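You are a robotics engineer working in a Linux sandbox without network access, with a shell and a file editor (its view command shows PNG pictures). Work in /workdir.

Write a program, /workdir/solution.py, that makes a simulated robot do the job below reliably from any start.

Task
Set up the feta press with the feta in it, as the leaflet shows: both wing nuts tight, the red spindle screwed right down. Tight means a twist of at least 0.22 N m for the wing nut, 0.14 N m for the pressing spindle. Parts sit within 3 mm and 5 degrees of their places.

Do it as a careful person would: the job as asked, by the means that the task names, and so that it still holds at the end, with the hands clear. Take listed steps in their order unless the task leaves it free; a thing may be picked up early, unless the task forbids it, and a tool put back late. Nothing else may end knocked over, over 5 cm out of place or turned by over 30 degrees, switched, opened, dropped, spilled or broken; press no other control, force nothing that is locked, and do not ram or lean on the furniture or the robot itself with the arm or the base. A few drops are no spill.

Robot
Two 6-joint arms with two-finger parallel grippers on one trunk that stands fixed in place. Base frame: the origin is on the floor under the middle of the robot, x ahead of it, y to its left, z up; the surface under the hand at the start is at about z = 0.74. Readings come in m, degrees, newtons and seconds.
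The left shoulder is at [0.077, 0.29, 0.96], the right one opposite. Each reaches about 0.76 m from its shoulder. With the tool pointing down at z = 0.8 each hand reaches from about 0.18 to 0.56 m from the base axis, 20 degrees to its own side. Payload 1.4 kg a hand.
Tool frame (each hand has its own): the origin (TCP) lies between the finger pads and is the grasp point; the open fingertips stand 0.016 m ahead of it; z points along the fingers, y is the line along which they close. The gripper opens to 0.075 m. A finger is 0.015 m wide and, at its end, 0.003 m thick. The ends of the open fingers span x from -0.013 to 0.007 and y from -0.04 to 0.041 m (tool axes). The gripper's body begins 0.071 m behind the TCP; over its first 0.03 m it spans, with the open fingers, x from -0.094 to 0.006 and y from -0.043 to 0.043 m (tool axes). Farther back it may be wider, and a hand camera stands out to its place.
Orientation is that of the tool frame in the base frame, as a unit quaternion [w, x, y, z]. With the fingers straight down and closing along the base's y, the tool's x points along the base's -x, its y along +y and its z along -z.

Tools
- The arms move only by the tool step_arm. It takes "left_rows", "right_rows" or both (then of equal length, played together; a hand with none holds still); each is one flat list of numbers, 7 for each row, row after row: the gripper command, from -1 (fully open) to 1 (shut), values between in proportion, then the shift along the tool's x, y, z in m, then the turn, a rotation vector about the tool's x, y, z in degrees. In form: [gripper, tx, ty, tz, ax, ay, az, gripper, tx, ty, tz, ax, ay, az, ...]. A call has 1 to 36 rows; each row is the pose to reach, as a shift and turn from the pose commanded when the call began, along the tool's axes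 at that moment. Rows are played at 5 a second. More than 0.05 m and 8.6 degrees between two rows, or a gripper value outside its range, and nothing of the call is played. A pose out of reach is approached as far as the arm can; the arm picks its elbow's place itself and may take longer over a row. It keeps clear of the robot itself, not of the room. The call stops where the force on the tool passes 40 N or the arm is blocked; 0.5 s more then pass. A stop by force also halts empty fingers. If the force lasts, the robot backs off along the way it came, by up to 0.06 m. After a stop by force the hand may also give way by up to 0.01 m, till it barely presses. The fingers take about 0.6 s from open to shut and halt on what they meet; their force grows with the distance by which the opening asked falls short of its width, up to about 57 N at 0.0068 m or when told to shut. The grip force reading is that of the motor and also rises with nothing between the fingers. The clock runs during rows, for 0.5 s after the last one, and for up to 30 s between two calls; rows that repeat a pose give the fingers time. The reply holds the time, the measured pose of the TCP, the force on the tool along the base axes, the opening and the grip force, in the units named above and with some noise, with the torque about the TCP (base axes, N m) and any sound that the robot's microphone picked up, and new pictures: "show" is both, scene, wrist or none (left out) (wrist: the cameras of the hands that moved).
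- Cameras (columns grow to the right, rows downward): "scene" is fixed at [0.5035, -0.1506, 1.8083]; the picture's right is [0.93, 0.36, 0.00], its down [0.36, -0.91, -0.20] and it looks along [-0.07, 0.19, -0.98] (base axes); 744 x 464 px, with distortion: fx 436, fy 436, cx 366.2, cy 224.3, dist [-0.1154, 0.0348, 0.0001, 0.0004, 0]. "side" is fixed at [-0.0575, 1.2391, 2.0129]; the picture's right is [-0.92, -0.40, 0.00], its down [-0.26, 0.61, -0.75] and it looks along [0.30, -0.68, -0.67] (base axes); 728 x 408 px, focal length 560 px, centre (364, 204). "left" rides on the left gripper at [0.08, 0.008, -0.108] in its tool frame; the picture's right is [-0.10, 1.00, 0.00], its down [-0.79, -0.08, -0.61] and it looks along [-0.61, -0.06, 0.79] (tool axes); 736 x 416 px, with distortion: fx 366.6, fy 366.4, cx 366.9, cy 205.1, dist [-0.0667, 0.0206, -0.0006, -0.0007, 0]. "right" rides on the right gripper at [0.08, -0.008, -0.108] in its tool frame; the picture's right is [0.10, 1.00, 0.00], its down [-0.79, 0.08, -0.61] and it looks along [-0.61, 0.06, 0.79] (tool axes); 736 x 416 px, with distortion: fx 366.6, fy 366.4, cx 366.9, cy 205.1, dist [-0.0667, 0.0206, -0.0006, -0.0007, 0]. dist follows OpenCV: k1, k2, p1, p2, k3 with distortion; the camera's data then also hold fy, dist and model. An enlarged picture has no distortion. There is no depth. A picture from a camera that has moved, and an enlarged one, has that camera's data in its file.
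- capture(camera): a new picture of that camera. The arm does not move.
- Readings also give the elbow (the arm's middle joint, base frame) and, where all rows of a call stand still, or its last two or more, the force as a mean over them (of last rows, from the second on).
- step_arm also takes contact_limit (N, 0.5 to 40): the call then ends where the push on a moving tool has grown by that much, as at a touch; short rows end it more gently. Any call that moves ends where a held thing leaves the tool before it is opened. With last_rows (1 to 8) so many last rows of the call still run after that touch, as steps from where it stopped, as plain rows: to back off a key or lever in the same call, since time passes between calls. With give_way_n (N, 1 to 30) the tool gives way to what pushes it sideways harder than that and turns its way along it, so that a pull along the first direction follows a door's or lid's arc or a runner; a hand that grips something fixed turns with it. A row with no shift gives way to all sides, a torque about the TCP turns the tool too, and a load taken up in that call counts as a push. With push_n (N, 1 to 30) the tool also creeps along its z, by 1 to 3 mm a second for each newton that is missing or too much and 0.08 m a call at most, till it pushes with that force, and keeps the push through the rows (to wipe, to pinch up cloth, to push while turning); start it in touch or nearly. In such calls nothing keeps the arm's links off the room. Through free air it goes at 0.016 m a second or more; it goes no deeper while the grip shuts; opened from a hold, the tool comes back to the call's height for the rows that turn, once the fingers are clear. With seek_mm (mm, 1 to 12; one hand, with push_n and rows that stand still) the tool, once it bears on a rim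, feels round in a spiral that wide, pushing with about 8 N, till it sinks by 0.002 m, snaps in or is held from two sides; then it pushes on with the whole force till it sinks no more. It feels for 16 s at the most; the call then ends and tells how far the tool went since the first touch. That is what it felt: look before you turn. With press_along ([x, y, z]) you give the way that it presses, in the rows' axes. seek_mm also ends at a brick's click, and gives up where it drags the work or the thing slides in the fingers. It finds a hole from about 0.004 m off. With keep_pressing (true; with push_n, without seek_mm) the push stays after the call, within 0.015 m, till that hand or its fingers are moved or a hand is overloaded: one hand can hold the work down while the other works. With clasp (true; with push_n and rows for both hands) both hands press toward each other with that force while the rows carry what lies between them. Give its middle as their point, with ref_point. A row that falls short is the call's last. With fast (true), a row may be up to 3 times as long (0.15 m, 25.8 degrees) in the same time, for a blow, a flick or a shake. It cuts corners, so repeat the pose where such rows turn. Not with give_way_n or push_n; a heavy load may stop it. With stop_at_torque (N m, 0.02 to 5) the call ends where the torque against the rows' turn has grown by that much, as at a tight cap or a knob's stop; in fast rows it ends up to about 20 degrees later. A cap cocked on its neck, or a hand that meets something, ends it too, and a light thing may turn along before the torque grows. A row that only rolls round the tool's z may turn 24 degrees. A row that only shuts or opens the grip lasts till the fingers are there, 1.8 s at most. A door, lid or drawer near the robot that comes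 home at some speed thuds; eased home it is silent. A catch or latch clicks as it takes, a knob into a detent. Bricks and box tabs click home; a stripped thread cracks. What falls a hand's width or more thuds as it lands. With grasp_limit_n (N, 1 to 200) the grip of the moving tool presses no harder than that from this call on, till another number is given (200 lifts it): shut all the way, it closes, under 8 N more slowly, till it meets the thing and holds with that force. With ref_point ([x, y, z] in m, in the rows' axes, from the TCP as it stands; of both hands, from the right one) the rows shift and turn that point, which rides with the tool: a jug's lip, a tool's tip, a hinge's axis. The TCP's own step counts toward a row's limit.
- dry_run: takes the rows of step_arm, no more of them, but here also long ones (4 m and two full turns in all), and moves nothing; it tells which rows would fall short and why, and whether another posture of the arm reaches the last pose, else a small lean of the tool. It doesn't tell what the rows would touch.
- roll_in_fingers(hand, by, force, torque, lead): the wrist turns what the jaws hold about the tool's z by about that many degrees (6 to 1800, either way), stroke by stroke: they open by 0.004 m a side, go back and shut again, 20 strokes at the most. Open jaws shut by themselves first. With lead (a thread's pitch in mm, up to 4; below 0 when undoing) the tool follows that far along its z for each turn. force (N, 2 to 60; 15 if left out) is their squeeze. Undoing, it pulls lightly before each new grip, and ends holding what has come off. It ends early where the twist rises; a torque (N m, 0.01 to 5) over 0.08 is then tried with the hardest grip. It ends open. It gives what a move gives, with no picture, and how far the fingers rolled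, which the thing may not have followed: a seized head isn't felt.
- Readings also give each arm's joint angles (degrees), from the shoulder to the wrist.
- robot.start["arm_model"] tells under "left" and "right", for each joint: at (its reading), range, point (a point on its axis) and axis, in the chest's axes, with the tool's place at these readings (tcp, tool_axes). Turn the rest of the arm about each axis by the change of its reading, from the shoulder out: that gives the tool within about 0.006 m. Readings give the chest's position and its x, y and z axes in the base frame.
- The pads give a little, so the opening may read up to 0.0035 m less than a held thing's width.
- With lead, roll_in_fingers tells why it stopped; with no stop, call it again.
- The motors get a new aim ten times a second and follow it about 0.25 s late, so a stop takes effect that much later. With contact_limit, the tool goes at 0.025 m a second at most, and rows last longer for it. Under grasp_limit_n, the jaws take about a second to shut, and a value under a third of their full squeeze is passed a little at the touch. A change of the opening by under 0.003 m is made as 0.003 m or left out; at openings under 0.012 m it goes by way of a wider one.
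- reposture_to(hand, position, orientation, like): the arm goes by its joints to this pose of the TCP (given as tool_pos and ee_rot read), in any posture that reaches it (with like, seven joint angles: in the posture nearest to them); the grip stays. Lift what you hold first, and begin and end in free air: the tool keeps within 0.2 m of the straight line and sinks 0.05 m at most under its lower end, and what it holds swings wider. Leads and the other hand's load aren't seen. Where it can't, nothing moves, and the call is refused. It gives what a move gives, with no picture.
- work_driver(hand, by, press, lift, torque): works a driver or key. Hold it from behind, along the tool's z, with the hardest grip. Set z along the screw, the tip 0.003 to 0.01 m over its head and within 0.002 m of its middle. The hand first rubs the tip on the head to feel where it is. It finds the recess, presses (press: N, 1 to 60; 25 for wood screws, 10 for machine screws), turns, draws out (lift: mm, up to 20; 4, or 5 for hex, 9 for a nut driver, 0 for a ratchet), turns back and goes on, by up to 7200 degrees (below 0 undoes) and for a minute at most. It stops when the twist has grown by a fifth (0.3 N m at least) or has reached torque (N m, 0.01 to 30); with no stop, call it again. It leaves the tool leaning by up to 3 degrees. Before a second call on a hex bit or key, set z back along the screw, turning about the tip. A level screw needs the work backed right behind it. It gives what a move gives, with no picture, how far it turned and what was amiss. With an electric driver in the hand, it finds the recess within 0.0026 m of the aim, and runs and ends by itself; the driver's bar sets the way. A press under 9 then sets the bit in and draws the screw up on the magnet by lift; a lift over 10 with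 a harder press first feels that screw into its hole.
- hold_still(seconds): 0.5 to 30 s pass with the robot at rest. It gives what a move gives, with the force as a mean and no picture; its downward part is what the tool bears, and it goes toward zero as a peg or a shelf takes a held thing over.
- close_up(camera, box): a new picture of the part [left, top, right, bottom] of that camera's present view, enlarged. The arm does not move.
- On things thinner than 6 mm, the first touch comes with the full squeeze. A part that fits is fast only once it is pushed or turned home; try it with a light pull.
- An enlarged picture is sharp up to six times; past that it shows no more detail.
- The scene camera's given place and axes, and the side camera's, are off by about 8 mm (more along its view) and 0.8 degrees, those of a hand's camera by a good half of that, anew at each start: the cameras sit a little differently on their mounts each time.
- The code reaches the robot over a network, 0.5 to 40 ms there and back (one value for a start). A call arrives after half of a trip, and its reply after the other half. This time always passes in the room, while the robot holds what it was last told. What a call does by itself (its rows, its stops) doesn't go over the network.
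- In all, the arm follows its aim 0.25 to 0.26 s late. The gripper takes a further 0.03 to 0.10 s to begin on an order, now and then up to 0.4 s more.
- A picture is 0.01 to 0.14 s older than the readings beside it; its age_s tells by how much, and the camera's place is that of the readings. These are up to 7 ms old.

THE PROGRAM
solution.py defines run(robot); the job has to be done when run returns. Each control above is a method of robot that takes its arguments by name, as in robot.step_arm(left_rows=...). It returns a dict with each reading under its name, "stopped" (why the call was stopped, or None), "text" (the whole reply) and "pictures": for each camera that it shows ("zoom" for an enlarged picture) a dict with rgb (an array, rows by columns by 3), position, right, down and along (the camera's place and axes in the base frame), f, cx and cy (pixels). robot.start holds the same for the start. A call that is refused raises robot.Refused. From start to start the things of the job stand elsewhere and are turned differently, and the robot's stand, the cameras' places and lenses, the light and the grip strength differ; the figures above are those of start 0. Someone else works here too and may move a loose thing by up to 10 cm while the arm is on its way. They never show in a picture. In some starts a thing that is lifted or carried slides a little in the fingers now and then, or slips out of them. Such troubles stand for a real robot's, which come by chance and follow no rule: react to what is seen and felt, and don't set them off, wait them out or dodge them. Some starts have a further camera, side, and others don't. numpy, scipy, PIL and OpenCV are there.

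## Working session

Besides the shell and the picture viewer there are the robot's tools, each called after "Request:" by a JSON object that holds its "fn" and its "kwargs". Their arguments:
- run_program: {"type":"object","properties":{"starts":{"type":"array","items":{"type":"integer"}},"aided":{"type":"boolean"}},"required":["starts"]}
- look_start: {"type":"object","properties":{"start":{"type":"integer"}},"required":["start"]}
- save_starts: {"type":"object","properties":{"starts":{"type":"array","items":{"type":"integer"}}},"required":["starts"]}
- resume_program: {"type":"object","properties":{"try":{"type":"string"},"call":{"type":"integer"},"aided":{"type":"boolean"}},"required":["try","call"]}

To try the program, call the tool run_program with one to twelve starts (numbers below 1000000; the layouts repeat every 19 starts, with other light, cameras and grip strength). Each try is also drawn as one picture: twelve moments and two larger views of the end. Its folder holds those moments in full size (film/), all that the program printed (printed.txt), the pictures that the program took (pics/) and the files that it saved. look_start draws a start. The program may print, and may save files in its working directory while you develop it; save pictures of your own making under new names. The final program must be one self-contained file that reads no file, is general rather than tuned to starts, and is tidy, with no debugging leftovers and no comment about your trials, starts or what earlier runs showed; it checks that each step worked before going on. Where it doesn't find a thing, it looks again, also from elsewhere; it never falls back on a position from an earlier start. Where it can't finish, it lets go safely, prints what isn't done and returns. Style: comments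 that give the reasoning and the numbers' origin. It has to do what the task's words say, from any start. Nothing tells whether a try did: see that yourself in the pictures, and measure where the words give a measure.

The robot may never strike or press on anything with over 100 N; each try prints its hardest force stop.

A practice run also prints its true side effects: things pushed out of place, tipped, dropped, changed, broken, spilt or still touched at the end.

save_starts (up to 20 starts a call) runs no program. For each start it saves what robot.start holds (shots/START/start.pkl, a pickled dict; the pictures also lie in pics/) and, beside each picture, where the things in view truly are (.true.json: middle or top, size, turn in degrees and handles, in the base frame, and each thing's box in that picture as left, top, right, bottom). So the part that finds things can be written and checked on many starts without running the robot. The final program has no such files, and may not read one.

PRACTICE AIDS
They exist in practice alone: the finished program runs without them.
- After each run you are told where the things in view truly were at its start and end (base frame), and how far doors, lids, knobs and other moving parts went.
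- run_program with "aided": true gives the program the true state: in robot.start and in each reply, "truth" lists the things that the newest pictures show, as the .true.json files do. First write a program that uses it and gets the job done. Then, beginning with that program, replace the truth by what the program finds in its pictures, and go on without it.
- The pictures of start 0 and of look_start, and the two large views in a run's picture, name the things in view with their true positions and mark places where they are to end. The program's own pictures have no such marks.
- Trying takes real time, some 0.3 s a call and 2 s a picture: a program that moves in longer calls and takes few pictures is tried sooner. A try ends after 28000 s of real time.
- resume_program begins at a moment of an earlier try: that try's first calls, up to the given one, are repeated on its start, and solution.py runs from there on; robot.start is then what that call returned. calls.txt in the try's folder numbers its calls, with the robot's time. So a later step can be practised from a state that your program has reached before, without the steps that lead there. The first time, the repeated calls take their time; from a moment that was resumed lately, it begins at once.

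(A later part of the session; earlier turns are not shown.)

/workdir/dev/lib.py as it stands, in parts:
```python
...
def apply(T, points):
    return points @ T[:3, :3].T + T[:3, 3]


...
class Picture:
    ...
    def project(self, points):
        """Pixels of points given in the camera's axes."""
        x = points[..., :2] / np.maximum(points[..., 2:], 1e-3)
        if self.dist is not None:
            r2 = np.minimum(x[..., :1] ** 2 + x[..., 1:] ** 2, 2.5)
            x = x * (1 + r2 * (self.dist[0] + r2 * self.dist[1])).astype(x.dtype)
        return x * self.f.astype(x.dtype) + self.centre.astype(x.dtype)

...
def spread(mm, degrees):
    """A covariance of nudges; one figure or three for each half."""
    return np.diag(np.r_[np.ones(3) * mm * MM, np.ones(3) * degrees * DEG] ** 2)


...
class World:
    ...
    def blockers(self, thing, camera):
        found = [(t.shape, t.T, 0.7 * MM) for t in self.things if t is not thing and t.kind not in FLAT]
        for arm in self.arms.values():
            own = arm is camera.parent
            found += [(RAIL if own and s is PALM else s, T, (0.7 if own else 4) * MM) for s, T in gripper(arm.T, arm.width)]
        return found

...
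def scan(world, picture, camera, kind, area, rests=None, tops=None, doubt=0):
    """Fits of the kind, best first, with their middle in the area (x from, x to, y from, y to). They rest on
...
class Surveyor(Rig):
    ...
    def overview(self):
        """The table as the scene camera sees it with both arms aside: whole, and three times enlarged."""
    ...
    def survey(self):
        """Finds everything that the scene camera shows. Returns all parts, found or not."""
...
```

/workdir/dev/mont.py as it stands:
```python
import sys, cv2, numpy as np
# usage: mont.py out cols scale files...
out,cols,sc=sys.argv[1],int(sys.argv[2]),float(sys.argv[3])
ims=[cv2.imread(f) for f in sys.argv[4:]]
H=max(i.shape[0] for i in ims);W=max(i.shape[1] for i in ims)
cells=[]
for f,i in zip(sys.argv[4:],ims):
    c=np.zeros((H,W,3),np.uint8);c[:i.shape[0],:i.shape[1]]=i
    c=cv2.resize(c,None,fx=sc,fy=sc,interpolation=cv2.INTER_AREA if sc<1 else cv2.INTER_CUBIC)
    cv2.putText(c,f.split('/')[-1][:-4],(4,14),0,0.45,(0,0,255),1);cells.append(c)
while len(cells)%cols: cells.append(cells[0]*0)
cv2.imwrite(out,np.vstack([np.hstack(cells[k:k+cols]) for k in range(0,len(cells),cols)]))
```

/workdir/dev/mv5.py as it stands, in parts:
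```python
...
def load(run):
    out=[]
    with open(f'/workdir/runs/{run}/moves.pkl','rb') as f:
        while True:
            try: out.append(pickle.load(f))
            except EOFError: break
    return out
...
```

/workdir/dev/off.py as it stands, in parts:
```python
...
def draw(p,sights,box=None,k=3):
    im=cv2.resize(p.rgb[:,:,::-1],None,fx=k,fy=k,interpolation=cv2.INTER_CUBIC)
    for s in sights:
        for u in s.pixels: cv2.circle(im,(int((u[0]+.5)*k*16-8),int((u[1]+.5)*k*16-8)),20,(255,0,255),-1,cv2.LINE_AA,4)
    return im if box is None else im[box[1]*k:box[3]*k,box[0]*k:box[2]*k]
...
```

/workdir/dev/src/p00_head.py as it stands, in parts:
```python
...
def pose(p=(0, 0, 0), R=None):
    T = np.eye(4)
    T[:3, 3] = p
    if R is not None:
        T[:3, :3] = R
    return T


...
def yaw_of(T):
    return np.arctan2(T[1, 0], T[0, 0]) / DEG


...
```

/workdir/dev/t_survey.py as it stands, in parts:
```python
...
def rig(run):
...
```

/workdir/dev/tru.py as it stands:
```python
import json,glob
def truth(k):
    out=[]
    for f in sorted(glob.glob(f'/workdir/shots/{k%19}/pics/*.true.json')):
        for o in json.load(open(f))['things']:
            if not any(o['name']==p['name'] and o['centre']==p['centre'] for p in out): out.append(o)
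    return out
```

View /tmp/m.png

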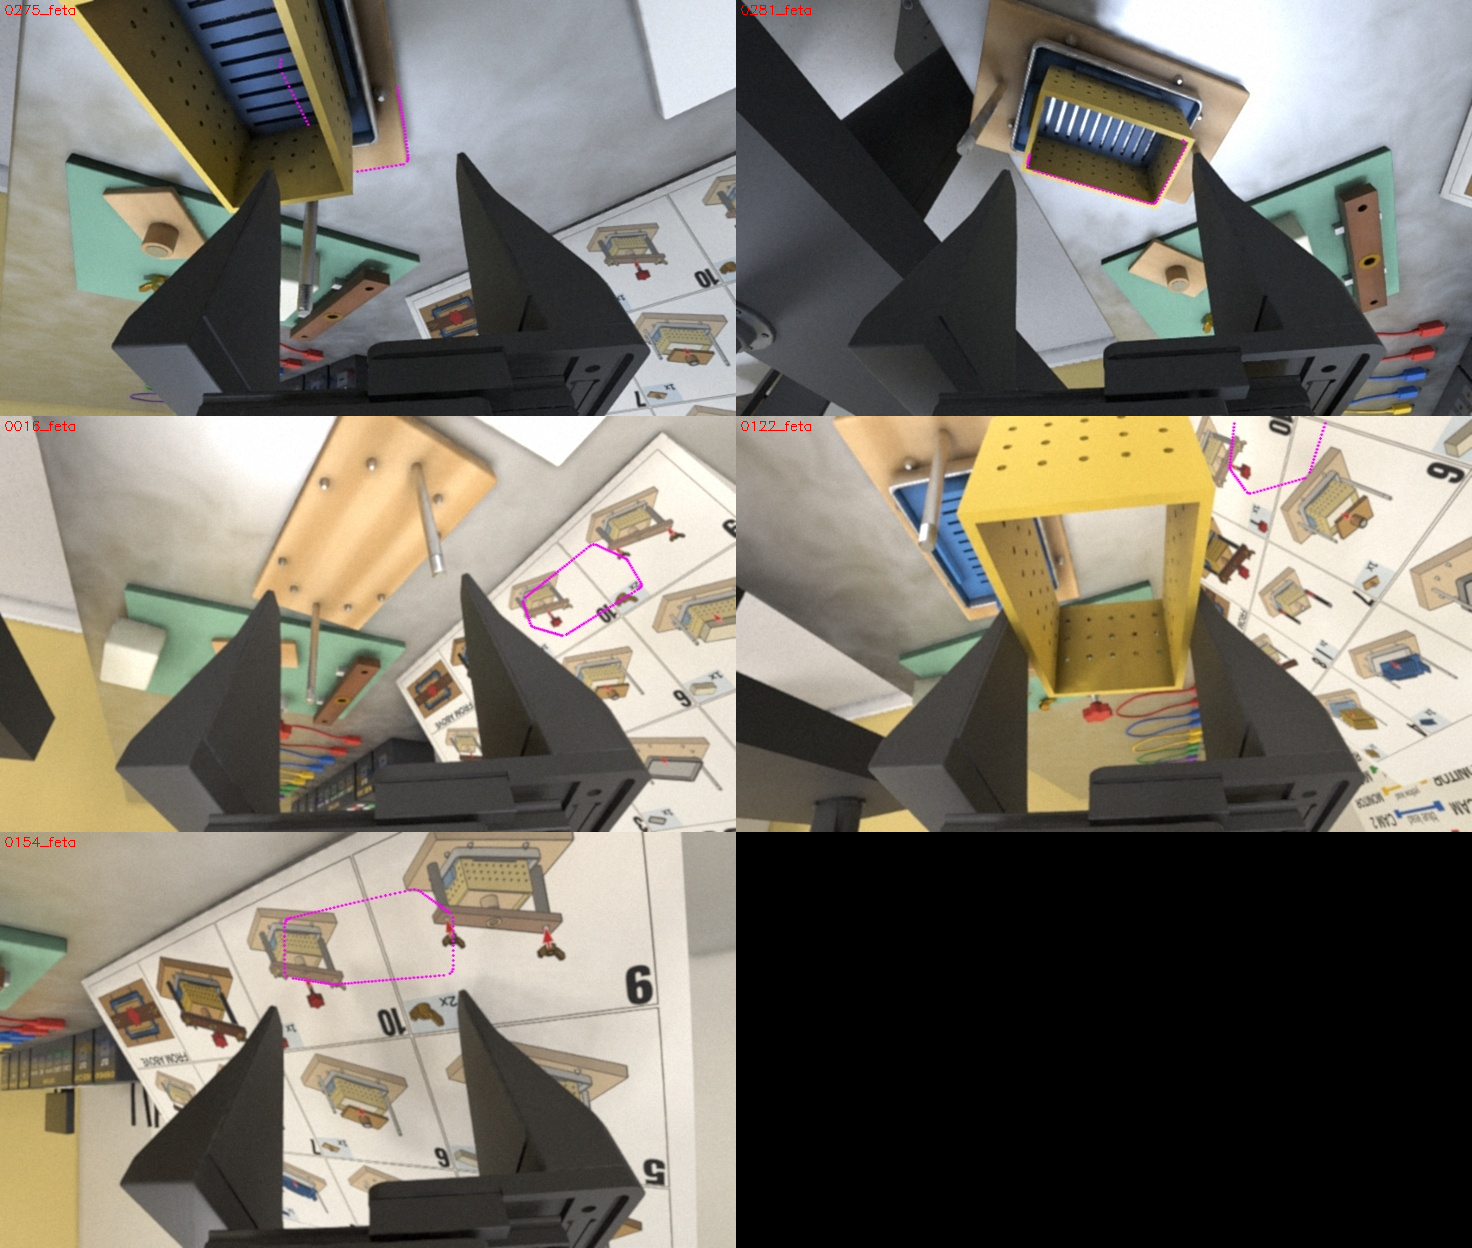

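```bash
cd /workdir; cat dev/t_survey.py; sed -n 1,248p dev/src/p30*.py; grep -n "feta\|leaflet" dev/src/p20*.py
```

```text
"""replays the survey pictures of runs"""
from off import *
from tru import truth
from dv import KIND
import time,os
def shot(f):
    d=json.load(open(f[:-4]+'.json')); d['rgb']=np.array(Image.open(f).convert('RGB')); return d
def rig(run):
    k=int(run.split('start')[1]); st=pickle.load(open(f'/workdir/shots/{k%19}/start.pkl','rb')); P=pics(run)
    st['pictures']={os.path.basename(f)[4:-4]:shot(f) for f in P if os.path.basename(f).startswith('000')}
    class Robot: start=st
    J=Job(Robot); i=[n for n,f in enumerate(P) if f.endswith('scene.png')][1]; zs=[]
    for f in P[i+1:]:
        if not f.endswith('zoom.png'): break
        zs.append(shot(f))
    for a in J.arms: a.q=PARKED[a.hand]; a.correct(0)
    J.overview=lambda:(Picture(shot(P[i])),mosaic(zs)); J.search=lambda *a:False
    return J,k
if __name__=='__main__':
  for run in sys.argv[1:]:
    J,k=rig(run); t0=time.time(); J.survey(); w=J.world; T=truth(k); out=[]
    ref=[o for o in T if o['name']=='press base'][0]['centre']-apply(w.base.T,w.base.shape.middle)
    for o in T:
        kind=KIND.get(o['name'])
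        if kind and 'board' not in kind:
            e=min([np.linalg.norm((apply(t.T,t.shape.middle)+ref-o['centre'])[:2])/MM for t in w.all(kind)]+[999])
            if e>8: out.append('%s %.0f'%(kind,e))
    g=w.all('green board')
    print(run,k%19,'miss',out,'n',len(w.things),'holder',[(apply(inv(g[0].T),t.T[:3,3])/MM).round() for t in w.all('holder')],'lying' if w.all('spindle')[0].T[2,2]<.5 else '','boards',len(w.all('green board','white board')),'%.0fs'%(time.time()-t0),flush=True)


# --------------------------------------------------------------------------------------
# Pictures, and fitting a shape's pose to the edges and colours in one
# --------------------------------------------------------------------------------------
# Ranges of hue (degrees), saturation and brightness, wide enough for any of the cameras' casts.
COLOURS = {
    "blue": (198, 230, 0.25, 1, 0.1, 1), "red": (-12, 19, 0.38, 1, 0.1, 1), "brown": (8, 28, 0.2, 0.68, 0.1, 0.75),
    "wood": (26, 39, 0.24, 0.6, 0.3, 1), "yellow": (37, 56, 0.35, 1, 0.2, 1), "brass": (35, 75, 0.36, 1, 0.1, 1),
    "green": (90, 170, 0.14, 1, 0.2, 1), "black": (-60, 300, 0, 0.35, 0, 0.33), "cream": (28, 110, 0, 0.3, 0.4, 1),
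    "white": (-60, 300, 0, 0.17, 0.45, 1), "steel": (-60, 300, 0, 0.22, 0.25, 1),
}
PALE = ("cream", "white", "steel")  # the table has these colours too, so they don't mark an outline
BINS = 8  # directions of edges


class Picture:
    def __init__(self, shot):
        self.rgb = shot["rgb"]
        self.told = pose(shot["position"], Rotation.from_matrix(np.c_[shot["right"], shot["down"], shot["along"]]).as_matrix())
        self.f = np.array([shot["f"], shot.get("fy", shot["f"])])
        self.centre = np.array([shot["cx"], shot["cy"]]) - 0.5  # counted from the first pixel's middle
        self.dist = shot.get("dist")
        self.size = np.array(self.rgb.shape[1::-1])
        self._colour, self._tints, self._edges = None, {}, {}

    def fine(self):
        return cv2.GaussianBlur(self.rgb.astype("f4"), (0, 0), 0.8)

    def hsv(self):
        hue, sat, val = cv2.split(cv2.cvtColor(self.fine, cv2.COLOR_RGB2HSV))
        return np.where(hue > 300, hue - 360, hue), sat, val / 255

    def slopes(self):
        """For each direction, how clear an edge lies at each pixel, 0 to 255."""
        tensor = np.zeros((2, *self.size[::-1]), "f4")  # the gradient at twice its angle, so that both signs add up
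        for channel in range(3):
            gx, gy = cv2.Sobel(self.fine[..., channel], -1, 1, 0, scale=1 / 8), cv2.Sobel(self.fine[..., channel], -1, 0, 1, scale=1 / 8)
            tensor[0] += cv2.blur(gx * gx - gy * gy, (3, 3))
            tensor[1] += cv2.blur(2 * gx * gy, (3, 3))
        power = np.hypot(*tensor) + 1e-6
        tensor /= power
        clear = 255 * power / (power + 12)
        return [(clear * np.clip((tensor[0] * float(np.cos(a)) + tensor[1] * float(np.sin(a)) - 0.55) / 0.35, 0, 1)).astype("u1")
                for a in np.arange(BINS) * 2 * np.pi / BINS]

    def project(self, points):
        """Pixels of points given in the camera's axes."""
        x = points[..., :2] / np.maximum(points[..., 2:], 1e-3)
        if self.dist is not None:
            r2 = np.minimum(x[..., :1] ** 2 + x[..., 1:] ** 2, 2.5)
            x = x * (1 + r2 * (self.dist[0] + r2 * self.dist[1])).astype(x.dtype)
        return x * self.f.astype(x.dtype) + self.centre.astype(x.dtype)

    def shows(self, points, border=4):
        u = self.project(points)
        return (points[..., 2] > 0.03) & (u > border).all(-1) & (u < self.size - 1 - border).all(-1)

    def tint(self, colour, stride=1):
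        """How well each pixel fits the colour, 0 to 1, in a map with every stride-th pixel."""
        if self._colour != colour:  # only one colour's maps are kept, to save memory
            fit, limits = np.ones(self.size[::-1], "f4"), np.reshape(COLOURS[colour], (3, 2)).tolist()
            for v, (low, high), soft in zip(self.hsv, limits, (4, 0.08, 0.08)):
                np.minimum(fit, 1 - np.maximum(low - v, v - high) / soft, out=fit)
            self._colour, self._tints = colour, {1: np.maximum(fit, 0, out=fit)}
        if stride not in self._tints:
            self._tints[stride] = cv2.GaussianBlur(self._tints[1], (0, 0), stride / 1.5)[::stride, ::stride].copy()
        return self._tints[stride]

    def edges(self, stride):
        """For each direction, how clear an edge lies within about a stride of each stride-th pixel."""
        if stride not in self._edges:
            reach = np.ones((stride // 2 * 2 + 1,) * 2, "u1")
            self._edges[stride] = np.array([cv2.GaussianBlur(cv2.dilate(m, reach)[::stride, ::stride] / np.float32(255), (0, 0), 0.8)
                                            for m in self.slopes])
        return self._edges[stride]


class Sight:
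    """What a camera at C would see of a shape at T. blockers: (shape, pose, margin) of what may hide it."""

    def __init__(self, picture, C, shape, T, blockers=()):
        self.picture, self.C, self.shape = picture, C, shape
        eye = apply(inv(T), C[:3, 3])
        towards = unit(eye - shape.at)
        facing1, facing2 = np.sum(towards * shape.n1, 1), np.sum(towards * shape.n2, 1)
        outline = (facing1 > 0) != (facing2 > 0)
        edge = np.flatnonzero(outline | shape.sharp & (facing1 > 0.05) & (facing2 > 0.05))
        skin = np.flatnonzero((np.sum(unit(eye - shape.skin) * shape.skin_normal, 1) > 0.3) & shape.skin_tinted)
        skin = skin[::len(skin) // 150 + 1]
        points = np.vstack([shape.at[edge], shape.skin[skin]])
        seen = ~shape.hides(eye, points, -0.15 * MM)
        whole = seen[:len(edge)].sum()
        seen &= picture.shows(apply(inv(C) @ T, points))
        # What a thing rests on must not hide its foot, so the rays end a little short.
        short = apply(T, points + 4 * MM * unit(eye - points))
        for other, at, margin in blockers:
            back = inv(at)
            seen[seen] = ~other.hides(apply(back, C[:3, 3]), apply(back, short[seen]), margin)
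        self.edge, self.skin = edge[seen[:len(edge)]], skin[seen[len(edge):]]
        self.outline = outline[self.edge] & (np.array(shape.colours, object)[shape.piece[self.edge]] == shape.colour)
        self.share = len(self.edge) / max(whole, 1)
        if len(self.edge):
            self.place(T)

    def place(self, T):
        """Pixels and outward normals of the edge samples, and how a nudge of T moves them."""
        self.T, shape, C, i = T, self.shape, self.C, self.edge
        points = apply(inv(C) @ T, shape.at[i])
        self.pixels = self.picture.project(points)
        slide = (self.picture.project(points[:, None] + 1e-5 * C[:3, :3]) - self.pixels[:, None]) / 1e-5
        arms = shape.at[i] @ T[:3, :3].T
        self.moves = np.concatenate([slide, np.cross(arms[:, :, None], slide, axis=1)], 1)
        along = unit(np.einsum("nk,nkj->nj", shape.along[i] @ T[:3, :3].T, slide))
        normals = np.c_[-along[:, 1], along[:, 0]]
        out = np.einsum("nk,nkj,nj->n", (shape.n1[i] + shape.n2[i]) @ T[:3, :3].T, slide, normals)
        self.normals = normals * np.where(out < 0, -1, 1)[:, None]

    def rate(self, nudges, stride, most=120):
        """A quick score, about 0 to 1, for each of many nudges of the pose."""
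        picture, shape, T = self.picture, self.shape, self.T
        k = np.arange(0, len(self.edge), len(self.edge) // most + 1)
        skin = self.skin[::len(self.skin) // (most // 3) + 1]
        local = np.vstack([shape.at[self.edge[k]], shape.skin[skin]]).astype("f4")
        turns = self.C[:3, :3].T @ Rotation.from_rotvec(nudges[:, 3:]).as_matrix() @ T[:3, :3]
        shifts = (T[:3, 3] + nudges[:, :3] - self.C[:3, 3]) @ self.C[:3, :3]
        u = picture.project(local @ turns.transpose(0, 2, 1).astype("f4") + shifts[:, None].astype("f4")) / stride
        edges = picture.edges(stride)
        height, width = edges.shape[1:]

        def index(v):
            v = (v + 0.5).astype("i4")
            return np.clip(v[..., 1], 0, height - 1) * width + np.clip(v[..., 0], 0, width - 1)

        normals = self.normals[k]
        bins = np.round(np.arctan2(normals[:, 1], normals[:, 0]) / np.pi * BINS).astype("i4") % BINS
        score = edges.take(index(u[:, :len(k)]) + bins * (height * width)).mean(1)
        tint = picture.tint(shape.colour, stride)
        if len(skin):
            score += 0.5 * tint.take(index(u[:, len(k):])).mean(1)
        rim = np.flatnonzero(self.outline[k])
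        if len(rim) and shape.colour not in PALE:
            score -= 0.3 * tint.take(index(u[:, rim] + (1 + 2 / stride) * normals[rim].astype("f4"))).mean(1)
        return score / 1.5

    def peaks(self, reach):
        """The clearest edges within reach pixels across each sample: their offsets and their weights."""
        steps = np.arange(-reach - 2, reach + 3)
        along = self.normals[:, ::-1] * [1, -1]

        def read(image, offsets, aside=0.0):
            where = (self.pixels + aside * along)[:, None] + offsets[..., None] * self.normals[:, None]
            return cv2.remap(image, where.astype("f4"), None, cv2.INTER_LINEAR, borderMode=cv2.BORDER_REPLICATE)

        profile = sum(read(self.picture.fine, steps, aside) for aside in (-1.5, 0, 1.5)) / 3
        slope = np.linalg.norm(profile[:, 2:] - profile[:, :-2], axis=2) / 2
        before, at, after = slope[:, :-2], slope[:, 1:-1], slope[:, 2:]
        offsets = steps[2:-2] + np.clip(0.5 * (before - after) / np.minimum(before - 2 * at + after, -1e-6), -1, 1)
        weights = np.where((at > before) & (at >= after), at ** 2 / (at ** 2 + 12), 0)
        if self.shape.colour not in PALE:  # an outline has the thing's colour on its inner side
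            inside = read(self.picture.tint(self.shape.colour), offsets - 2)
            weights = weights * np.where(self.outline[:, None], 0.35 + 0.65 * inside, 1)
        return offsets, weights

    def tinted(self):
        """The share of the visible surface that has the thing's colour."""
        if not len(self.skin):
            return 1.0
        u = self.picture.project(apply(inv(self.C) @ self.T, self.shape.skin[self.skin]))
        u = np.clip(np.round(u).astype(int), 0, self.picture.size - 1)
        return float(self.picture.tint(self.shape.colour)[u[:, 1], u[:, 0]].mean())


def match(offsets, weights, spread):
    """For each sample, the offset of the edge that probably is its own, and how probably it has one."""
    w = weights * np.exp(-0.5 * np.minimum((offsets / spread) ** 2, 50))
    w = w / (w.sum(1, keepdims=True) + 0.15)
    sure = w.sum(1)
    return (w * offsets).sum(1) / (sure + 1e-9), sure


def search(sight, cov, keep=3):
    """The few best-scoring nudges within the covariance: random trials that close in on their best."""
    rng = np.random.default_rng(0)
    root = np.linalg.cholesky(cov)
    moves = np.einsum("nkj,kl->njl", sight.moves, root).reshape(-1, 6)
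    power, axes = np.linalg.eigh(moves.T @ moves / len(sight.edge))
    pixels, root = np.sqrt(np.maximum(power, 1e-6)), root @ axes  # pixels per sigma along each axis
    if pixels.max() < 1.5:
        return np.zeros((1, 6))
    stride = 2 ** int(np.clip(np.round(np.log2(pixels.max() / 4)), 1, 4))
    trials = rng.normal(size=(2500, 6)) * 1.4 * np.minimum(pixels / stride, 1)
    while True:
        score = sight.rate(trials @ root.T, stride) - 0.004 * np.sum(trials ** 2, 1)
        best = []
        for _ in range(keep if stride <= 2 else 8):
            best.append(trials[score.argmax()])
            score[np.linalg.norm((trials - best[-1]) * pixels, axis=1) < 2 * stride] = -9
        best = np.array(best)
        if stride <= 2:
            break
        trials = np.repeat(best, 200, 0) + rng.normal(size=(1600, 6)) * np.minimum(0.5 * stride / pixels, 0.7)
        stride //= 2
    for spread in (1.5, 0.8):
        trials = best[:, None] + rng.normal(size=(keep, 200, 6)) * np.minimum(spread / pixels, 0.6)
        score = sight.rate(trials.reshape(-1, 6) @ root.T, 2).reshape(keep, -1) - 0.004 * np.sum(trials ** 2, 2)
        best = trials[np.arange(keep), score.argmax(1)]
    return best[score.max(1) > score.max() - 0.08] @ root.T


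class Fit:
    """The pose near T, within the covariance of nudges, at which a shape best fits a picture."""

    def __init__(self, picture, C, shape, T, cov, blockers=()):
        self.T, self.score, self.support, self.tint, self.sight = T, -9.0, 0.0, 0.0, Sight(picture, C, shape, T, blockers)
        self.in_view = len(self.sight.edge) >= 20 and self.sight.share > 0.1
        if not self.in_view:
            return
        prior = np.linalg.inv(cov)
        for d in search(self.sight, cov):
            for spreads in [(3, 2), (1.5, 1), (1, 0.8)]:
                sight = Sight(picture, C, shape, nudge(T, d), blockers)
                if len(sight.edge) < 15:
                    break
                offsets, weights = sight.peaks(int(2 * spreads[0]) + 1)
                J, step = np.einsum("nkj,nj->nk", sight.moves, sight.normals), np.zeros(6)
                # Samples less than 8 pixels apart share their errors.
                scale = np.median(np.linalg.norm(sight.moves[:, :3], axis=(1, 2))) / np.sqrt(2)  # pixels per metre
                worth = min(1.0, scale * shape.step / 8)
                for spread in np.repeat(spreads, 3):
                    miss, sure = match(offsets - (J @ step)[:, None], weights, spread)
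                    w = sure * worth / spread ** 2
                    info = J.T @ (J * w[:, None])
                    step = step + np.linalg.solve(info + prior, J.T @ (w * miss) - prior @ (d + step))
                d = gap(T, nudge(sight.T, step))
            else:
                sight.place(nudge(T, d))
                support, tint, surprise = float(sure.mean()), sight.tinted(), float(d @ prior @ d)
                score = support + 0.4 * tint - 0.003 * surprise
                if score > self.score:
                    self.T, self.sight, self.score, self.support, self.tint = sight.T, sight, score, support, tint
                    # Shading and the shape's own errors don't average out: a fit is worth about 14
                    # independent samples, each good to 0.4 pixels and 0.25 mm.
                    trust = min(1.0, 14 / (worth * sure.sum() + 1e-9)) * spread ** 2 / (0.4 ** 2 + (0.25 * MM * scale) ** 2)
                    self.info, self.pull = trust * info, trust * (info + prior) @ d
52:    "feta": Shape([(soft_block(50.1, 27.5, 0, 40.3, 4.6), "cream")]),
61:    "leaflet": Shape([(np.array([[x, y, z] for y in (-210, 210) for x, z in [(-96, 0), (38, 265), (96, 0)]]), "white")], step=9),
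65:ON_TABLE = ("green board", "white board", "leaflet", "base")
```

```bash
cd /workdir; python3 dev/mont.py /tmp/m.png 2 1 runs/040_start124/pics/004_scene.png runs/040_start112/pics/004_scene.png runs/040_start124/ov/0026_feta.jpg runs/040_start124/pics/026_*.png
```

```text
[ WARN:0@0.041] global loadsave.cpp:275 findDecoder imread_('runs/040_start124/pics/026_*.png'): can't open/read file: check file path/integrity
Traceback (most recent call last):
  File "/workdir/dev/mont.py", line 5, in <module>
    H=max(i.shape[0] for i in ims);W=max(i.shape[1] for i in ims)
  File "/workdir/dev/mont.py", line 5, in <genexpr>
    H=max(i.shape[0] for i in ims);W=max(i.shape[1] for i in ims)
          ^^^^^^^
AttributeError: 'NoneType' object has no attribute 'shape'
```

View /tmp/m.png

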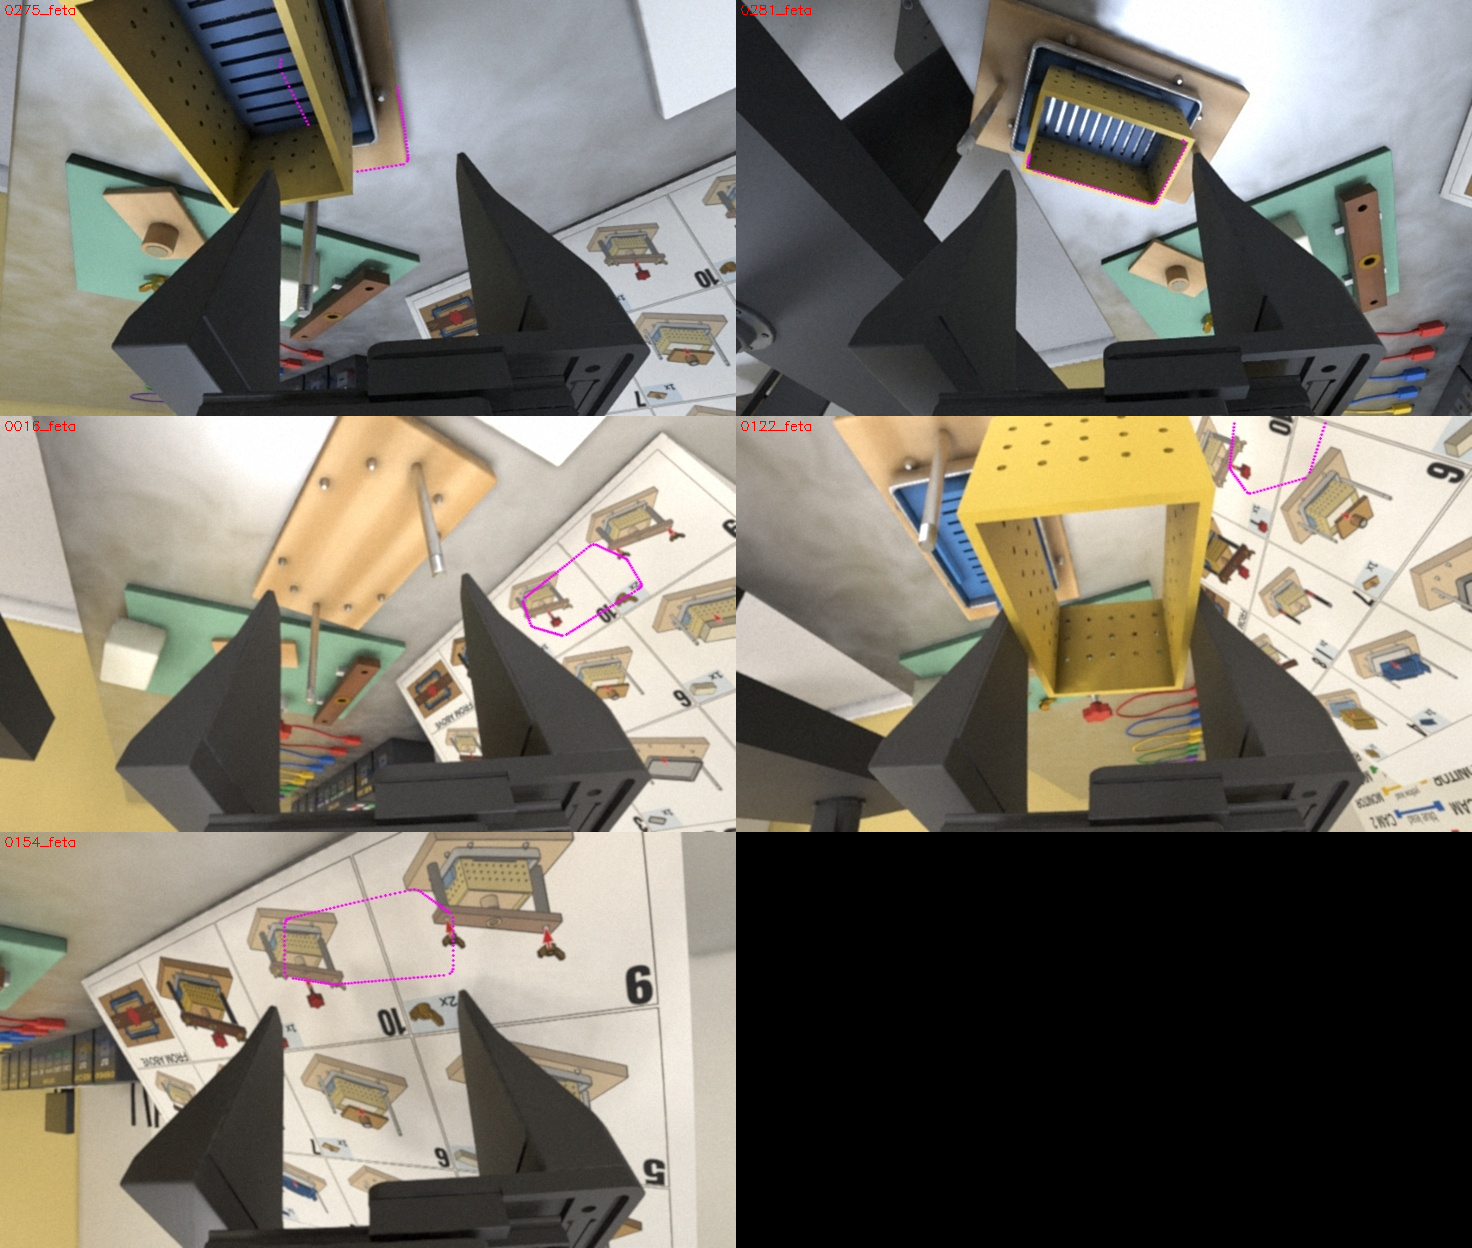

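```bash
cd /workdir/dev; export PYTHONPATH=.:$PYTHONPATH; cat tru.py; cat off.py; ls -d ../runs/0[34]* | wc -l; du -sh ../runs; df -h /workdir | tail -1; cat > /tmp/fs.py <<'EOF'
from t_survey import *
import lib, pickle
class Stop(Exception): pass
for run in sys.argv[1:]:
    J,k=rig(run); old=J.discover
    def disc(thing,picture,camera,*a,**kw):
        if thing.kind=='feta':
            J.pic=picture; raise Stop
        return old(thing,picture,camera,*a,**kw)
    J.discover=disc
    try: J.survey()
    except Stop: pass
    w=J.world; T=truth(k)
    ref=[o for o in T if o['name']=='press base'][0]['centre']-apply(w.base.T,w.base.shape.middle)
    f=[o for o in T if o['name']=='feta block'][0]
    pickle.dump((w,np.array(f['centre'])-ref,f['yaw']),open('/tmp/fw_%s.pkl'%run,'wb'))
    print(run,[t.kind for t in w.things if t.kind in('leaflet',)],flush=True)
EOF
R=$(cd ../runs; ls -d 03[578]_* 040_*); echo $R | wc -w
(python3 /tmp/fs.py $(echo $R | cut -d' ' -f1-20) > /tmp/a.txt 2>&1 &  python3 /tmp/fs.py $(echo $R | cut -d' ' -f21-) > /tmp/b.txt 2>&1; wait); cat /tmp/a.txt /tmp/b.txt | tr '\n' ' '
```

```text
import json,glob
def truth(k):
    out=[]
    for f in sorted(glob.glob(f'/workdir/shots/{k%19}/pics/*.true.json')):
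        for o in json.load(open(f))['things']:
            if not any(o['name']==p['name'] and o['centre']==p['centre'] for p in out): out.append(o)
    return out
"""offline helpers"""
from lib import *
import lib,pickle,json,glob,sys
from PIL import Image
np.set_printoptions(suppress=True,linewidth=220,precision=2)
def mm(d): return np.r_[d[:3]/MM,d[3:]/DEG]
def pics(run): return sorted(glob.glob(f'/workdir/runs/{run}/pics/*.png'))
def pic(f):
    d=json.load(open(f[:-4]+'.json')); d['rgb']=np.array(Image.open(f).convert('RGB')); return Picture(d)
def ck(run,name):
    rig=pickle.load(open(f'/workdir/runs/{run}/ck_{name}.pkl','rb'))[0]
    for t in rig.world.things: t.shape=SHAPES[t.kind]
    return rig
def draw(p,sights,box=None,k=3):
    im=cv2.resize(p.rgb[:,:,::-1],None,fx=k,fy=k,interpolation=cv2.INTER_CUBIC)
    for s in sights:
        for u in s.pixels: cv2.circle(im,(int((u[0]+.5)*k*16-8),int((u[1]+.5)*k*16-8)),20,(255,0,255),-1,cv2.LINE_AA,4)
    return im if box is None else im[box[1]*k:box[3]*k,box[0]*k:box[2]*k]
def moves(run):
    mv={}; f=open(f'/workdir/runs/{run}/moves.pkl','rb')
    while True:
        try: m=pickle.load(f); mv[m[0]]=m
        except EOFError: return mv
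def by_call(run):
    """picture file of each capture call (whole runs only)"""
    mv=moves(run); P=[p for p in sorted(pics(run),key=lambda p:int(p.split('/')[-1].split('_')[0])) if not p.split('/')[-1].startswith('000')]
    return mv,dict(zip([n for n in range(1,max(mv)+200) if n not in mv],P))
def shot(f):
    d=json.load(open(f[:-4]+'.json')); d['rgb']=np.array(Image.open(f).convert('RGB')); return d
61
12G	../runs
/dev/vda        252G   14G   68G  17% /
40
035_start57 ['leaflet'] 035_start58 ['leaflet'] 035_start60 ['leaflet'] 035_start63 ['leaflet'] 035_start66 ['leaflet'] 035_start67 ['leaflet'] 035_start70 ['leaflet'] 035_start71 ['leaflet'] 035_start73 ['leaflet'] 035_start74 ['leaflet'] 037_start78 ['leaflet'] 037_start80 ['leaflet'] 037_start81 ['leaflet'] 037_start83 ['leaflet'] 037_start84 ['leaflet'] 037_start85 ['leaflet'] 037_start87 ['leaflet'] 037_start89 ['leaflet'] 037_start90 ['leaflet'] 037_start92 ['leaflet'] 038_start100 ['leaflet'] 038_start101 ['leaflet'] 038_start105 ['leaflet'] 038_start107 ['leaflet'] 038_start110 ['leaflet'] 038_start93 ['leaflet'] 038_start94 ['leaflet'] 038_start95 ['leaflet'] 038_start96 ['leaflet'] 038_start98 ['leaflet'] 040_start111 ['leaflet'] 040_start112 ['leaflet'] 040_start114 ['leaflet'] 040_start115 ['leaflet'] 040_start117 ['leaflet'] 040_start120 ['leaflet'] 040_start123 ['leaflet'] 040_start124 ['leaflet'] 040_start125 ['leaflet'] 040_start127 ['leaflet'] 
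```

```bash
cd /workdir/dev; export PYTHONPATH=.:$PYTHONPATH; cat > /tmp/fc.py <<'EOF'
from t_survey import *
tiles=[]
for run in sys.argv[2:]:
    J,k=rig(run); _,p=J.overview(); w,c,yaw=pickle.load(open('/tmp/fw_%s.pkl'%run,'rb'))
    area=(max(WORKPLACE[0], w.edge - 0.02), *WORKPLACE[1:])
    fits=scan(w,p,w.scene,'feta',area)
    T=pose(np.r_[c[:2],TABLE+BOARD],rot(Z,yaw))
    f=Fit(p,w.scene.T,SHAPES['feta'],T,spread((5,5,2),(2,2,3)),w.blockers(None,w.scene))
    u=p.project(apply(inv(w.scene.T),c)).astype(int)
    h=np.array([x[u[1]-12:u[1]+12,u[0]-12:u[0]+12].mean() for x in p.hsv])
    print(run[4:],k%19,'true[%.2f %.2f s%.2f] hsv %d %.2f %.2f'%(f.support,f.tint,f.sight.share,*h),' '.join('(%d %.2f %.2f s%.1f)'%(np.linalg.norm(x.T[:2,3]-c[:2])/MM,x.support,x.tint,x.sight.share) for x in fits[:3]),flush=True)
    im=np.pad(draw(p,[f.sight],k=1)*0+p.rgb[:,:,::-1],((120,120),(120,120),(0,0)))[u[1]:u[1]+240,u[0]:u[0]+240].copy()
    cv2.putText(im,run[9:],(3,15),0,.6,(0,0,255),2); tiles.append(im)
tiles+=[0*tiles[0]]*(-len(tiles)%5)
cv2.imwrite(sys.argv[1],np.vstack([np.hstack(tiles[i:i+5]) for i in range(0,len(tiles),5)]))
EOF
R=$(cd ../runs; ls -d 03[578]_* 040_*)
(python3 /tmp/fc.py /tmp/f1.png $(echo $R | cut -d' ' -f1-20) > /tmp/a.txt 2>&1 &  python3 /tmp/fc.py /tmp/f2.png $(echo $R | cut -d' ' -f21-) > /tmp/b.txt 2>&1; wait); cat /tmp/a.txt /tmp/b.txt
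```

```text
start57 0 true[0.84 1.00 s1.00] hsv 41 0.15 0.82 (0 0.82 1.00 s1.0) (0 0.82 1.00 s1.0) (588 0.52 0.93 s0.8)
start58 1 true[0.82 1.00 s1.00] hsv 43 0.15 0.87 (0 0.81 1.00 s1.0) (0 0.81 1.00 s1.0) (615 0.56 1.00 s0.9)
start60 3 true[0.82 1.00 s1.00] hsv 33 0.22 0.68 (2 0.83 1.00 s1.0) (305 0.77 0.59 s0.8) (313 0.65 0.76 s1.0)
start63 6 true[0.87 1.00 s1.00] hsv 35 0.21 0.84 (0 0.87 1.00 s1.0) (0 0.87 1.00 s1.0) (0 0.87 1.00 s1.0)
start66 9 true[0.78 1.00 s1.00] hsv 48 0.13 0.82 (2 0.77 1.00 s1.0) (354 0.41 0.97 s1.0) (412 0.44 0.87 s1.0)
start67 10 true[0.86 1.00 s1.00] hsv 35 0.20 0.96 (0 0.86 1.00 s1.0) (0 0.86 1.00 s1.0) (1 0.86 1.00 s1.0)
start70 13 true[0.87 1.00 s1.00] hsv 38 0.21 0.76 (1 0.86 1.00 s1.0) (1 0.86 1.00 s1.0) (1 0.86 1.00 s1.0)
start71 14 true[0.79 1.00 s1.00] hsv 39 0.13 0.85 (4 0.81 1.00 s1.0) (0 0.80 1.00 s1.0) (0 0.80 1.00 s1.0)
start73 16 true[0.86 1.00 s1.00] hsv 73 0.06 0.88 (2 0.86 0.99 s1.0) (2 0.86 0.99 s1.0) (2 0.86 0.99 s1.0)
start74 17 true[0.84 0.99 s1.00] hsv 37 0.11 0.97 (0 0.84 0.99 s1.0) (0 0.84 0.99 s1.0) (4 0.78 0.99 s1.0)
start78 2 true[0.83 1.00 s1.00] hsv 46 0.16 0.90 (2 0.81 1.00 s1.0) (527 0.57 0.98 s1.0) (527 0.58 1.00 s1.0)
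start80 4 true[0.83 1.00 s1.00] hsv 32 0.24 0.78 (1 0.83 0.99 s1.0) (1 0.83 0.99 s1.0) (0 0.83 0.99 s1.0)
start81 5 true[0.78 1.00 s1.00] hsv 46 0.13 0.94 (2 0.74 0.99 s1.0) (562 0.56 1.00 s1.0) (562 0.56 1.00 s1.0)
start83 7 true[0.82 1.00 s1.00] hsv 44 0.19 0.94 (2 0.82 1.00 s1.0) (2 0.82 1.00 s1.0) (423 0.84 0.93 s0.5)
start84 8 true[0.82 1.00 s1.00] hsv 37 0.16 0.81 (2 0.81 1.00 s1.0) (477 0.43 0.94 s1.0) (593 0.43 0.95 s0.8)
start85 9 true[0.86 0.73 s1.00] hsv 27 0.22 0.80 (2 0.85 0.72 s1.0) (2 0.85 0.72 s1.0) (138 0.48 0.80 s1.0)
start87 11 true[0.85 1.00 s1.00] hsv 34 0.22 0.78 (1 0.81 1.00 s1.0) (447 0.70 0.86 s0.6) (357 0.71 0.84 s0.5)
start89 13 true[0.84 0.96 s1.00] hsv 63 0.06 0.79 (0 0.84 0.99 s1.0) (0 0.84 0.99 s1.0) (0 0.84 0.99 s1.0)
start90 14 true[0.81 0.88 s1.00] hsv 40 0.18 0.79 (2 0.83 0.90 s1.0) (2 0.83 0.90 s1.0) (2 0.83 0.90 s1.0)
start92 16 true[0.85 1.00 s1.00] hsv 45 0.18 0.73 (1 0.85 1.00 s1.0) (398 0.68 0.94 s0.5) (423 0.54 0.99 s1.0)
start100 5 true[0.83 0.95 s1.00] hsv 62 0.07 0.77 (0 0.83 0.95 s1.0) (0 0.83 0.95 s1.0) (408 0.83 0.79 s0.5)
start101 6 true[0.86 1.00 s1.00] hsv 51 0.11 0.88 (0 0.86 1.00 s1.0) (421 0.66 0.93 s1.0) (442 0.64 0.97 s1.0)
start105 10 true[0.86 1.00 s1.00] hsv 40 0.13 0.97 (0 0.86 1.00 s1.0) (0 0.86 1.00 s1.0) (1 0.86 1.00 s1.0)
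start107 12 true[0.77 1.00 s1.00] hsv 42 0.15 0.88 (11 0.85 1.00 s1.0) (10 0.84 1.00 s1.0) (10 0.85 1.00 s1.0)
start110 15 true[0.83 0.99 s1.00] hsv 37 0.13 0.65 (0 0.83 0.98 s1.0) (454 0.48 0.93 s1.0) (472 0.44 0.95 s0.9)
start93 17 true[0.85 1.00 s1.00] hsv 45 0.15 0.73 (1 0.83 1.00 s1.0) (612 0.56 0.97 s0.8) (486 0.54 0.90 s0.8)
start94 18 true[0.84 0.87 s1.00] hsv 36 0.19 0.71 (1 0.84 0.85 s1.0) (1 0.84 0.85 s1.0) (531 0.57 0.90 s0.9)
start95 0 true[0.74 1.00 s1.00] hsv 54 0.07 0.85 (1 0.75 1.00 s1.0) (1 0.75 1.00 s1.0) (210 0.84 0.53 s0.5)
start96 1 true[0.87 1.00 s1.00] hsv 44 0.16 0.90 (1 0.86 1.00 s1.0) (449 0.55 0.98 s0.9) (430 0.49 1.00 s0.9)
start98 3 true[0.85 1.00 s1.00] hsv 50 0.11 0.76 (4 0.83 1.00 s1.0) (605 0.54 1.00 s1.0) (605 0.54 0.99 s1.0)
start111 16 true[0.75 1.00 s1.00] hsv 42 0.14 0.92 (5 0.67 0.94 s1.0) (569 0.54 0.94 s0.9) (398 0.50 1.00 s1.0)
start112 17 true[0.84 1.00 s1.00] hsv 43 0.16 0.94 (516 0.71 0.89 s1.0) (585 0.68 0.97 s1.0) (567 0.67 0.94 s1.0)
start114 0 true[0.84 1.00 s1.00] hsv 46 0.07 0.98 (0 0.81 1.00 s1.0) (0 0.81 1.00 s1.0) (0 0.80 1.00 s1.0)
start115 1 true[0.86 1.00 s1.00] hsv 38 0.15 0.86 (0 0.86 1.00 s1.0) (0 0.86 1.00 s1.0) (495 0.71 0.96 s0.5)
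start117 3 true[0.83 0.22 s1.00] hsv 121 0.05 0.80 (1 0.82 0.23 s1.0) (1 0.82 0.23 s1.0) (486 0.31 0.98 s1.0)
start120 6 true[0.84 1.00 s1.00] hsv 56 0.08 0.77 (1 0.84 0.99 s1.0) (1 0.84 1.00 s1.0) (1 0.84 0.99 s1.0)
start123 9 true[0.86 1.00 s1.00] hsv 38 0.15 0.90 (3 0.86 1.00 s1.0) (495 0.44 0.96 s1.0) (421 0.43 0.96 s1.0)
start124 10 true[0.80 0.39 s1.00] hsv 103 0.04 0.76 (0 0.80 0.42 s1.0) (0 0.81 0.42 s1.0) (0 0.80 0.42 s1.0)
start125 11 true[0.84 1.00 s1.00] hsv 36 0.18 0.76 (2 0.78 1.00 s1.0) (2 0.79 1.00 s1.0) (418 0.73 0.88 s0.5)
start127 13 true[0.87 1.00 s1.00] hsv 55 0.12 0.90 (3 0.86 1.00 s1.0) (405 0.69 0.89 s1.0) (405 0.68 0.89 s1.0)
```

View /tmp/f2.png

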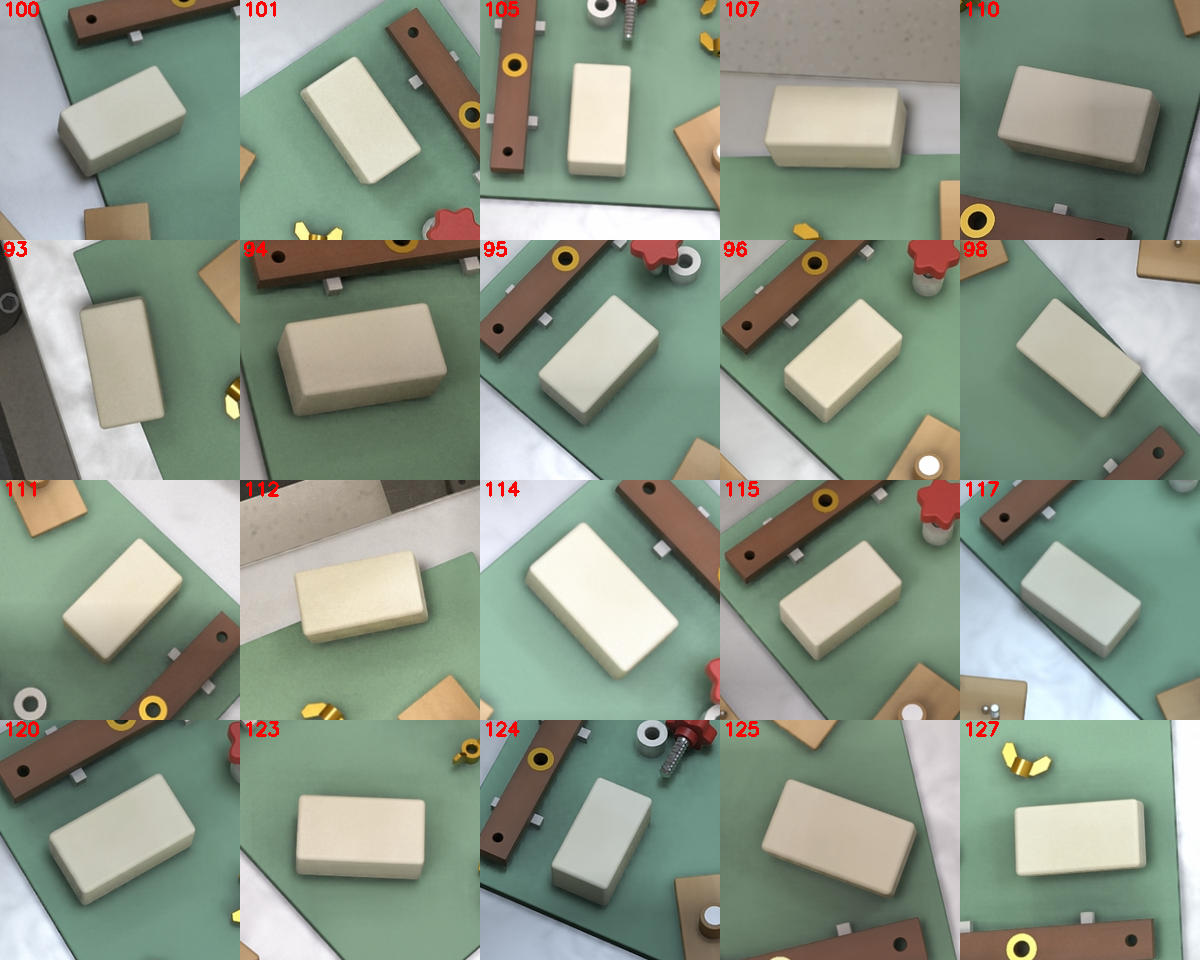

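```bash
cd /workdir/dev; export PYTHONPATH=.:$PYTHONPATH; cat > /tmp/lf.py <<'EOF'
from t_survey import *
for run in sys.argv[1:]:
    k=int(run.split('start')[1]); w,c,yaw=pickle.load(open('/tmp/fw_%s.pkl'%run,'rb')); T=truth(k)
    b=[o for o in T if o['name']=='press base'][0]; L=[o for o in T if 'leaflet' in o['name']]
    l=w.all('leaflet')[0]; e=apply(l.T,l.shape.middle)
    print(run[9:],k%19,'base',b['centre'][:2],'edge %.3f'%w.edge,'est',e[:2].round(3),'%.0f'%yaw_of(l.T),'true',[(o['centre'][:2],round(o['yaw']+90)) for o in L])
EOF
python3 /tmp/lf.py $(cd ../runs; ls -d 03[578]_* 040_*) | sort -k2,2n; cd ..;  python3 dev/mont.py /tmp/m.png 2 1 runs/040_start124/pics/004_scene.png runs/040_start112/pics/004_scene.png runs/040_start127/pics/004_scene.png runs/038_start101/pics/004_scene.png
```

```text
114 0 base [0.544, 0.073] edge 0.304 est [0.8 0.1] -2 true []
57 0 base [0.544, 0.073] edge 0.295 est [0.8 0.1] -2 true []
95 0 base [0.544, 0.073] edge 0.295 est [0.8 0.1] -2 true []
115 1 base [0.513, 0.056] edge 0.291 est [0.8 0.1] -2 true []
58 1 base [0.513, 0.056] edge 0.304 est [0.8 0.1] -1 true []
96 1 base [0.513, 0.056] edge 0.295 est [0.8 0.1] -3 true []
78 2 base [0.417, 0.095] edge 0.204 est [0.7 0.1] 8 true [([0.734, 0.063], 8)]
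117 3 base [0.449, 0.161] edge 0.238 est [0.8 0.1] 2 true [([0.752, 0.103], 2)]
60 3 base [0.449, 0.161] edge 0.252 est [0.7 0.4] 5 true [([0.752, 0.103], 2)]
98 3 base [0.449, 0.161] edge 0.254 est [0.8 0.1] 2 true [([0.752, 0.103], 2)]
80 4 base [0.495, 0.131] edge 0.244 est [0.8 0.2] 3 true []
100 5 base [0.426, 0.118] edge 0.216 est [0.7 0.2] 3 true []
81 5 base [0.426, 0.118] edge 0.227 est [0.7 0.2] 5 true []
101 6 base [0.555, 0.138] edge 0.294 est [0.8 0.2] 8 true []
120 6 base [0.555, 0.138] edge 0.300 est [0.8 0.2] 7 true []
63 6 base [0.555, 0.138] edge 0.295 est [0.8 0.2] 7 true []
83 7 base [0.525, 0.189] edge 0.283 est [0.8 0.3] -2 true []
84 8 base [0.385, 0.229] edge 0.177 est [0.7 0.2] -2 true []
123 9 base [0.536, 0.152] edge 0.296 est [0.8 0.1] 6 true []
66 9 base [0.536, 0.152] edge 0.295 est [0.8 0. ] 6 true []
85 9 base [0.536, 0.152] edge 0.299 est [0.8 0.1] 6 true []
105 10 base [0.499, 0.029] edge 0.252 est [0.8 0. ] -4 true []
124 10 base [0.499, 0.029] edge 0.245 est [0.8 0. ] -4 true []
67 10 base [0.499, 0.029] edge 0.245 est [0.8 0. ] -4 true []
125 11 base [0.439, 0.016] edge 0.257 est [0.8 0. ] -2 true []
87 11 base [0.439, 0.016] edge 0.244 est [0.8 0. ] -4 true []
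107 12 base [0.466, 0.125] edge 0.250 est [0.8 0. ] 4 true []
127 13 base [0.452, 0.199] edge 0.242 est [0.8 0.1] -10 true []
70 13 base [0.452, 0.199] edge 0.247 est [0.8 0.1] -11 true []
89 13 base [0.452, 0.199] edge 0.235 est [0.8 0.1] -10 true []
71 14 base [0.507, 0.08] edge 0.298 est [0.8 0.1] -1 true []
90 14 base [0.507, 0.08] edge 0.311 est [0.8 0.1] 0 true []
110 15 base [0.392, 0.158] edge 0.200 est [0.7 0.4] -0 true [([0.734, 0.228], 2)]
111 16 base [0.54, 0.135] edge 0.298 est [0.8 0.1] -0 true []
73 16 base [0.54, 0.135] edge 0.302 est [0.8 0.1] -0 true []
92 16 base [0.54, 0.135] edge 0.286 est [0.8 0.1] 0 true []
112 17 base [0.45, 0.025] edge 0.197 est [ 0.9 -0. ] 0 true []
74 17 base [0.45, 0.025] edge 0.190 est [0.7 0. ] 2 true []
93 17 base [0.45, 0.025] edge 0.197 est [ 0.7 -0. ] 1 true []
94 18 base [0.409, -0.007] edge 0.181 est [0.7 0. ] 2 true [([0.675, 0.028], -1)]
```

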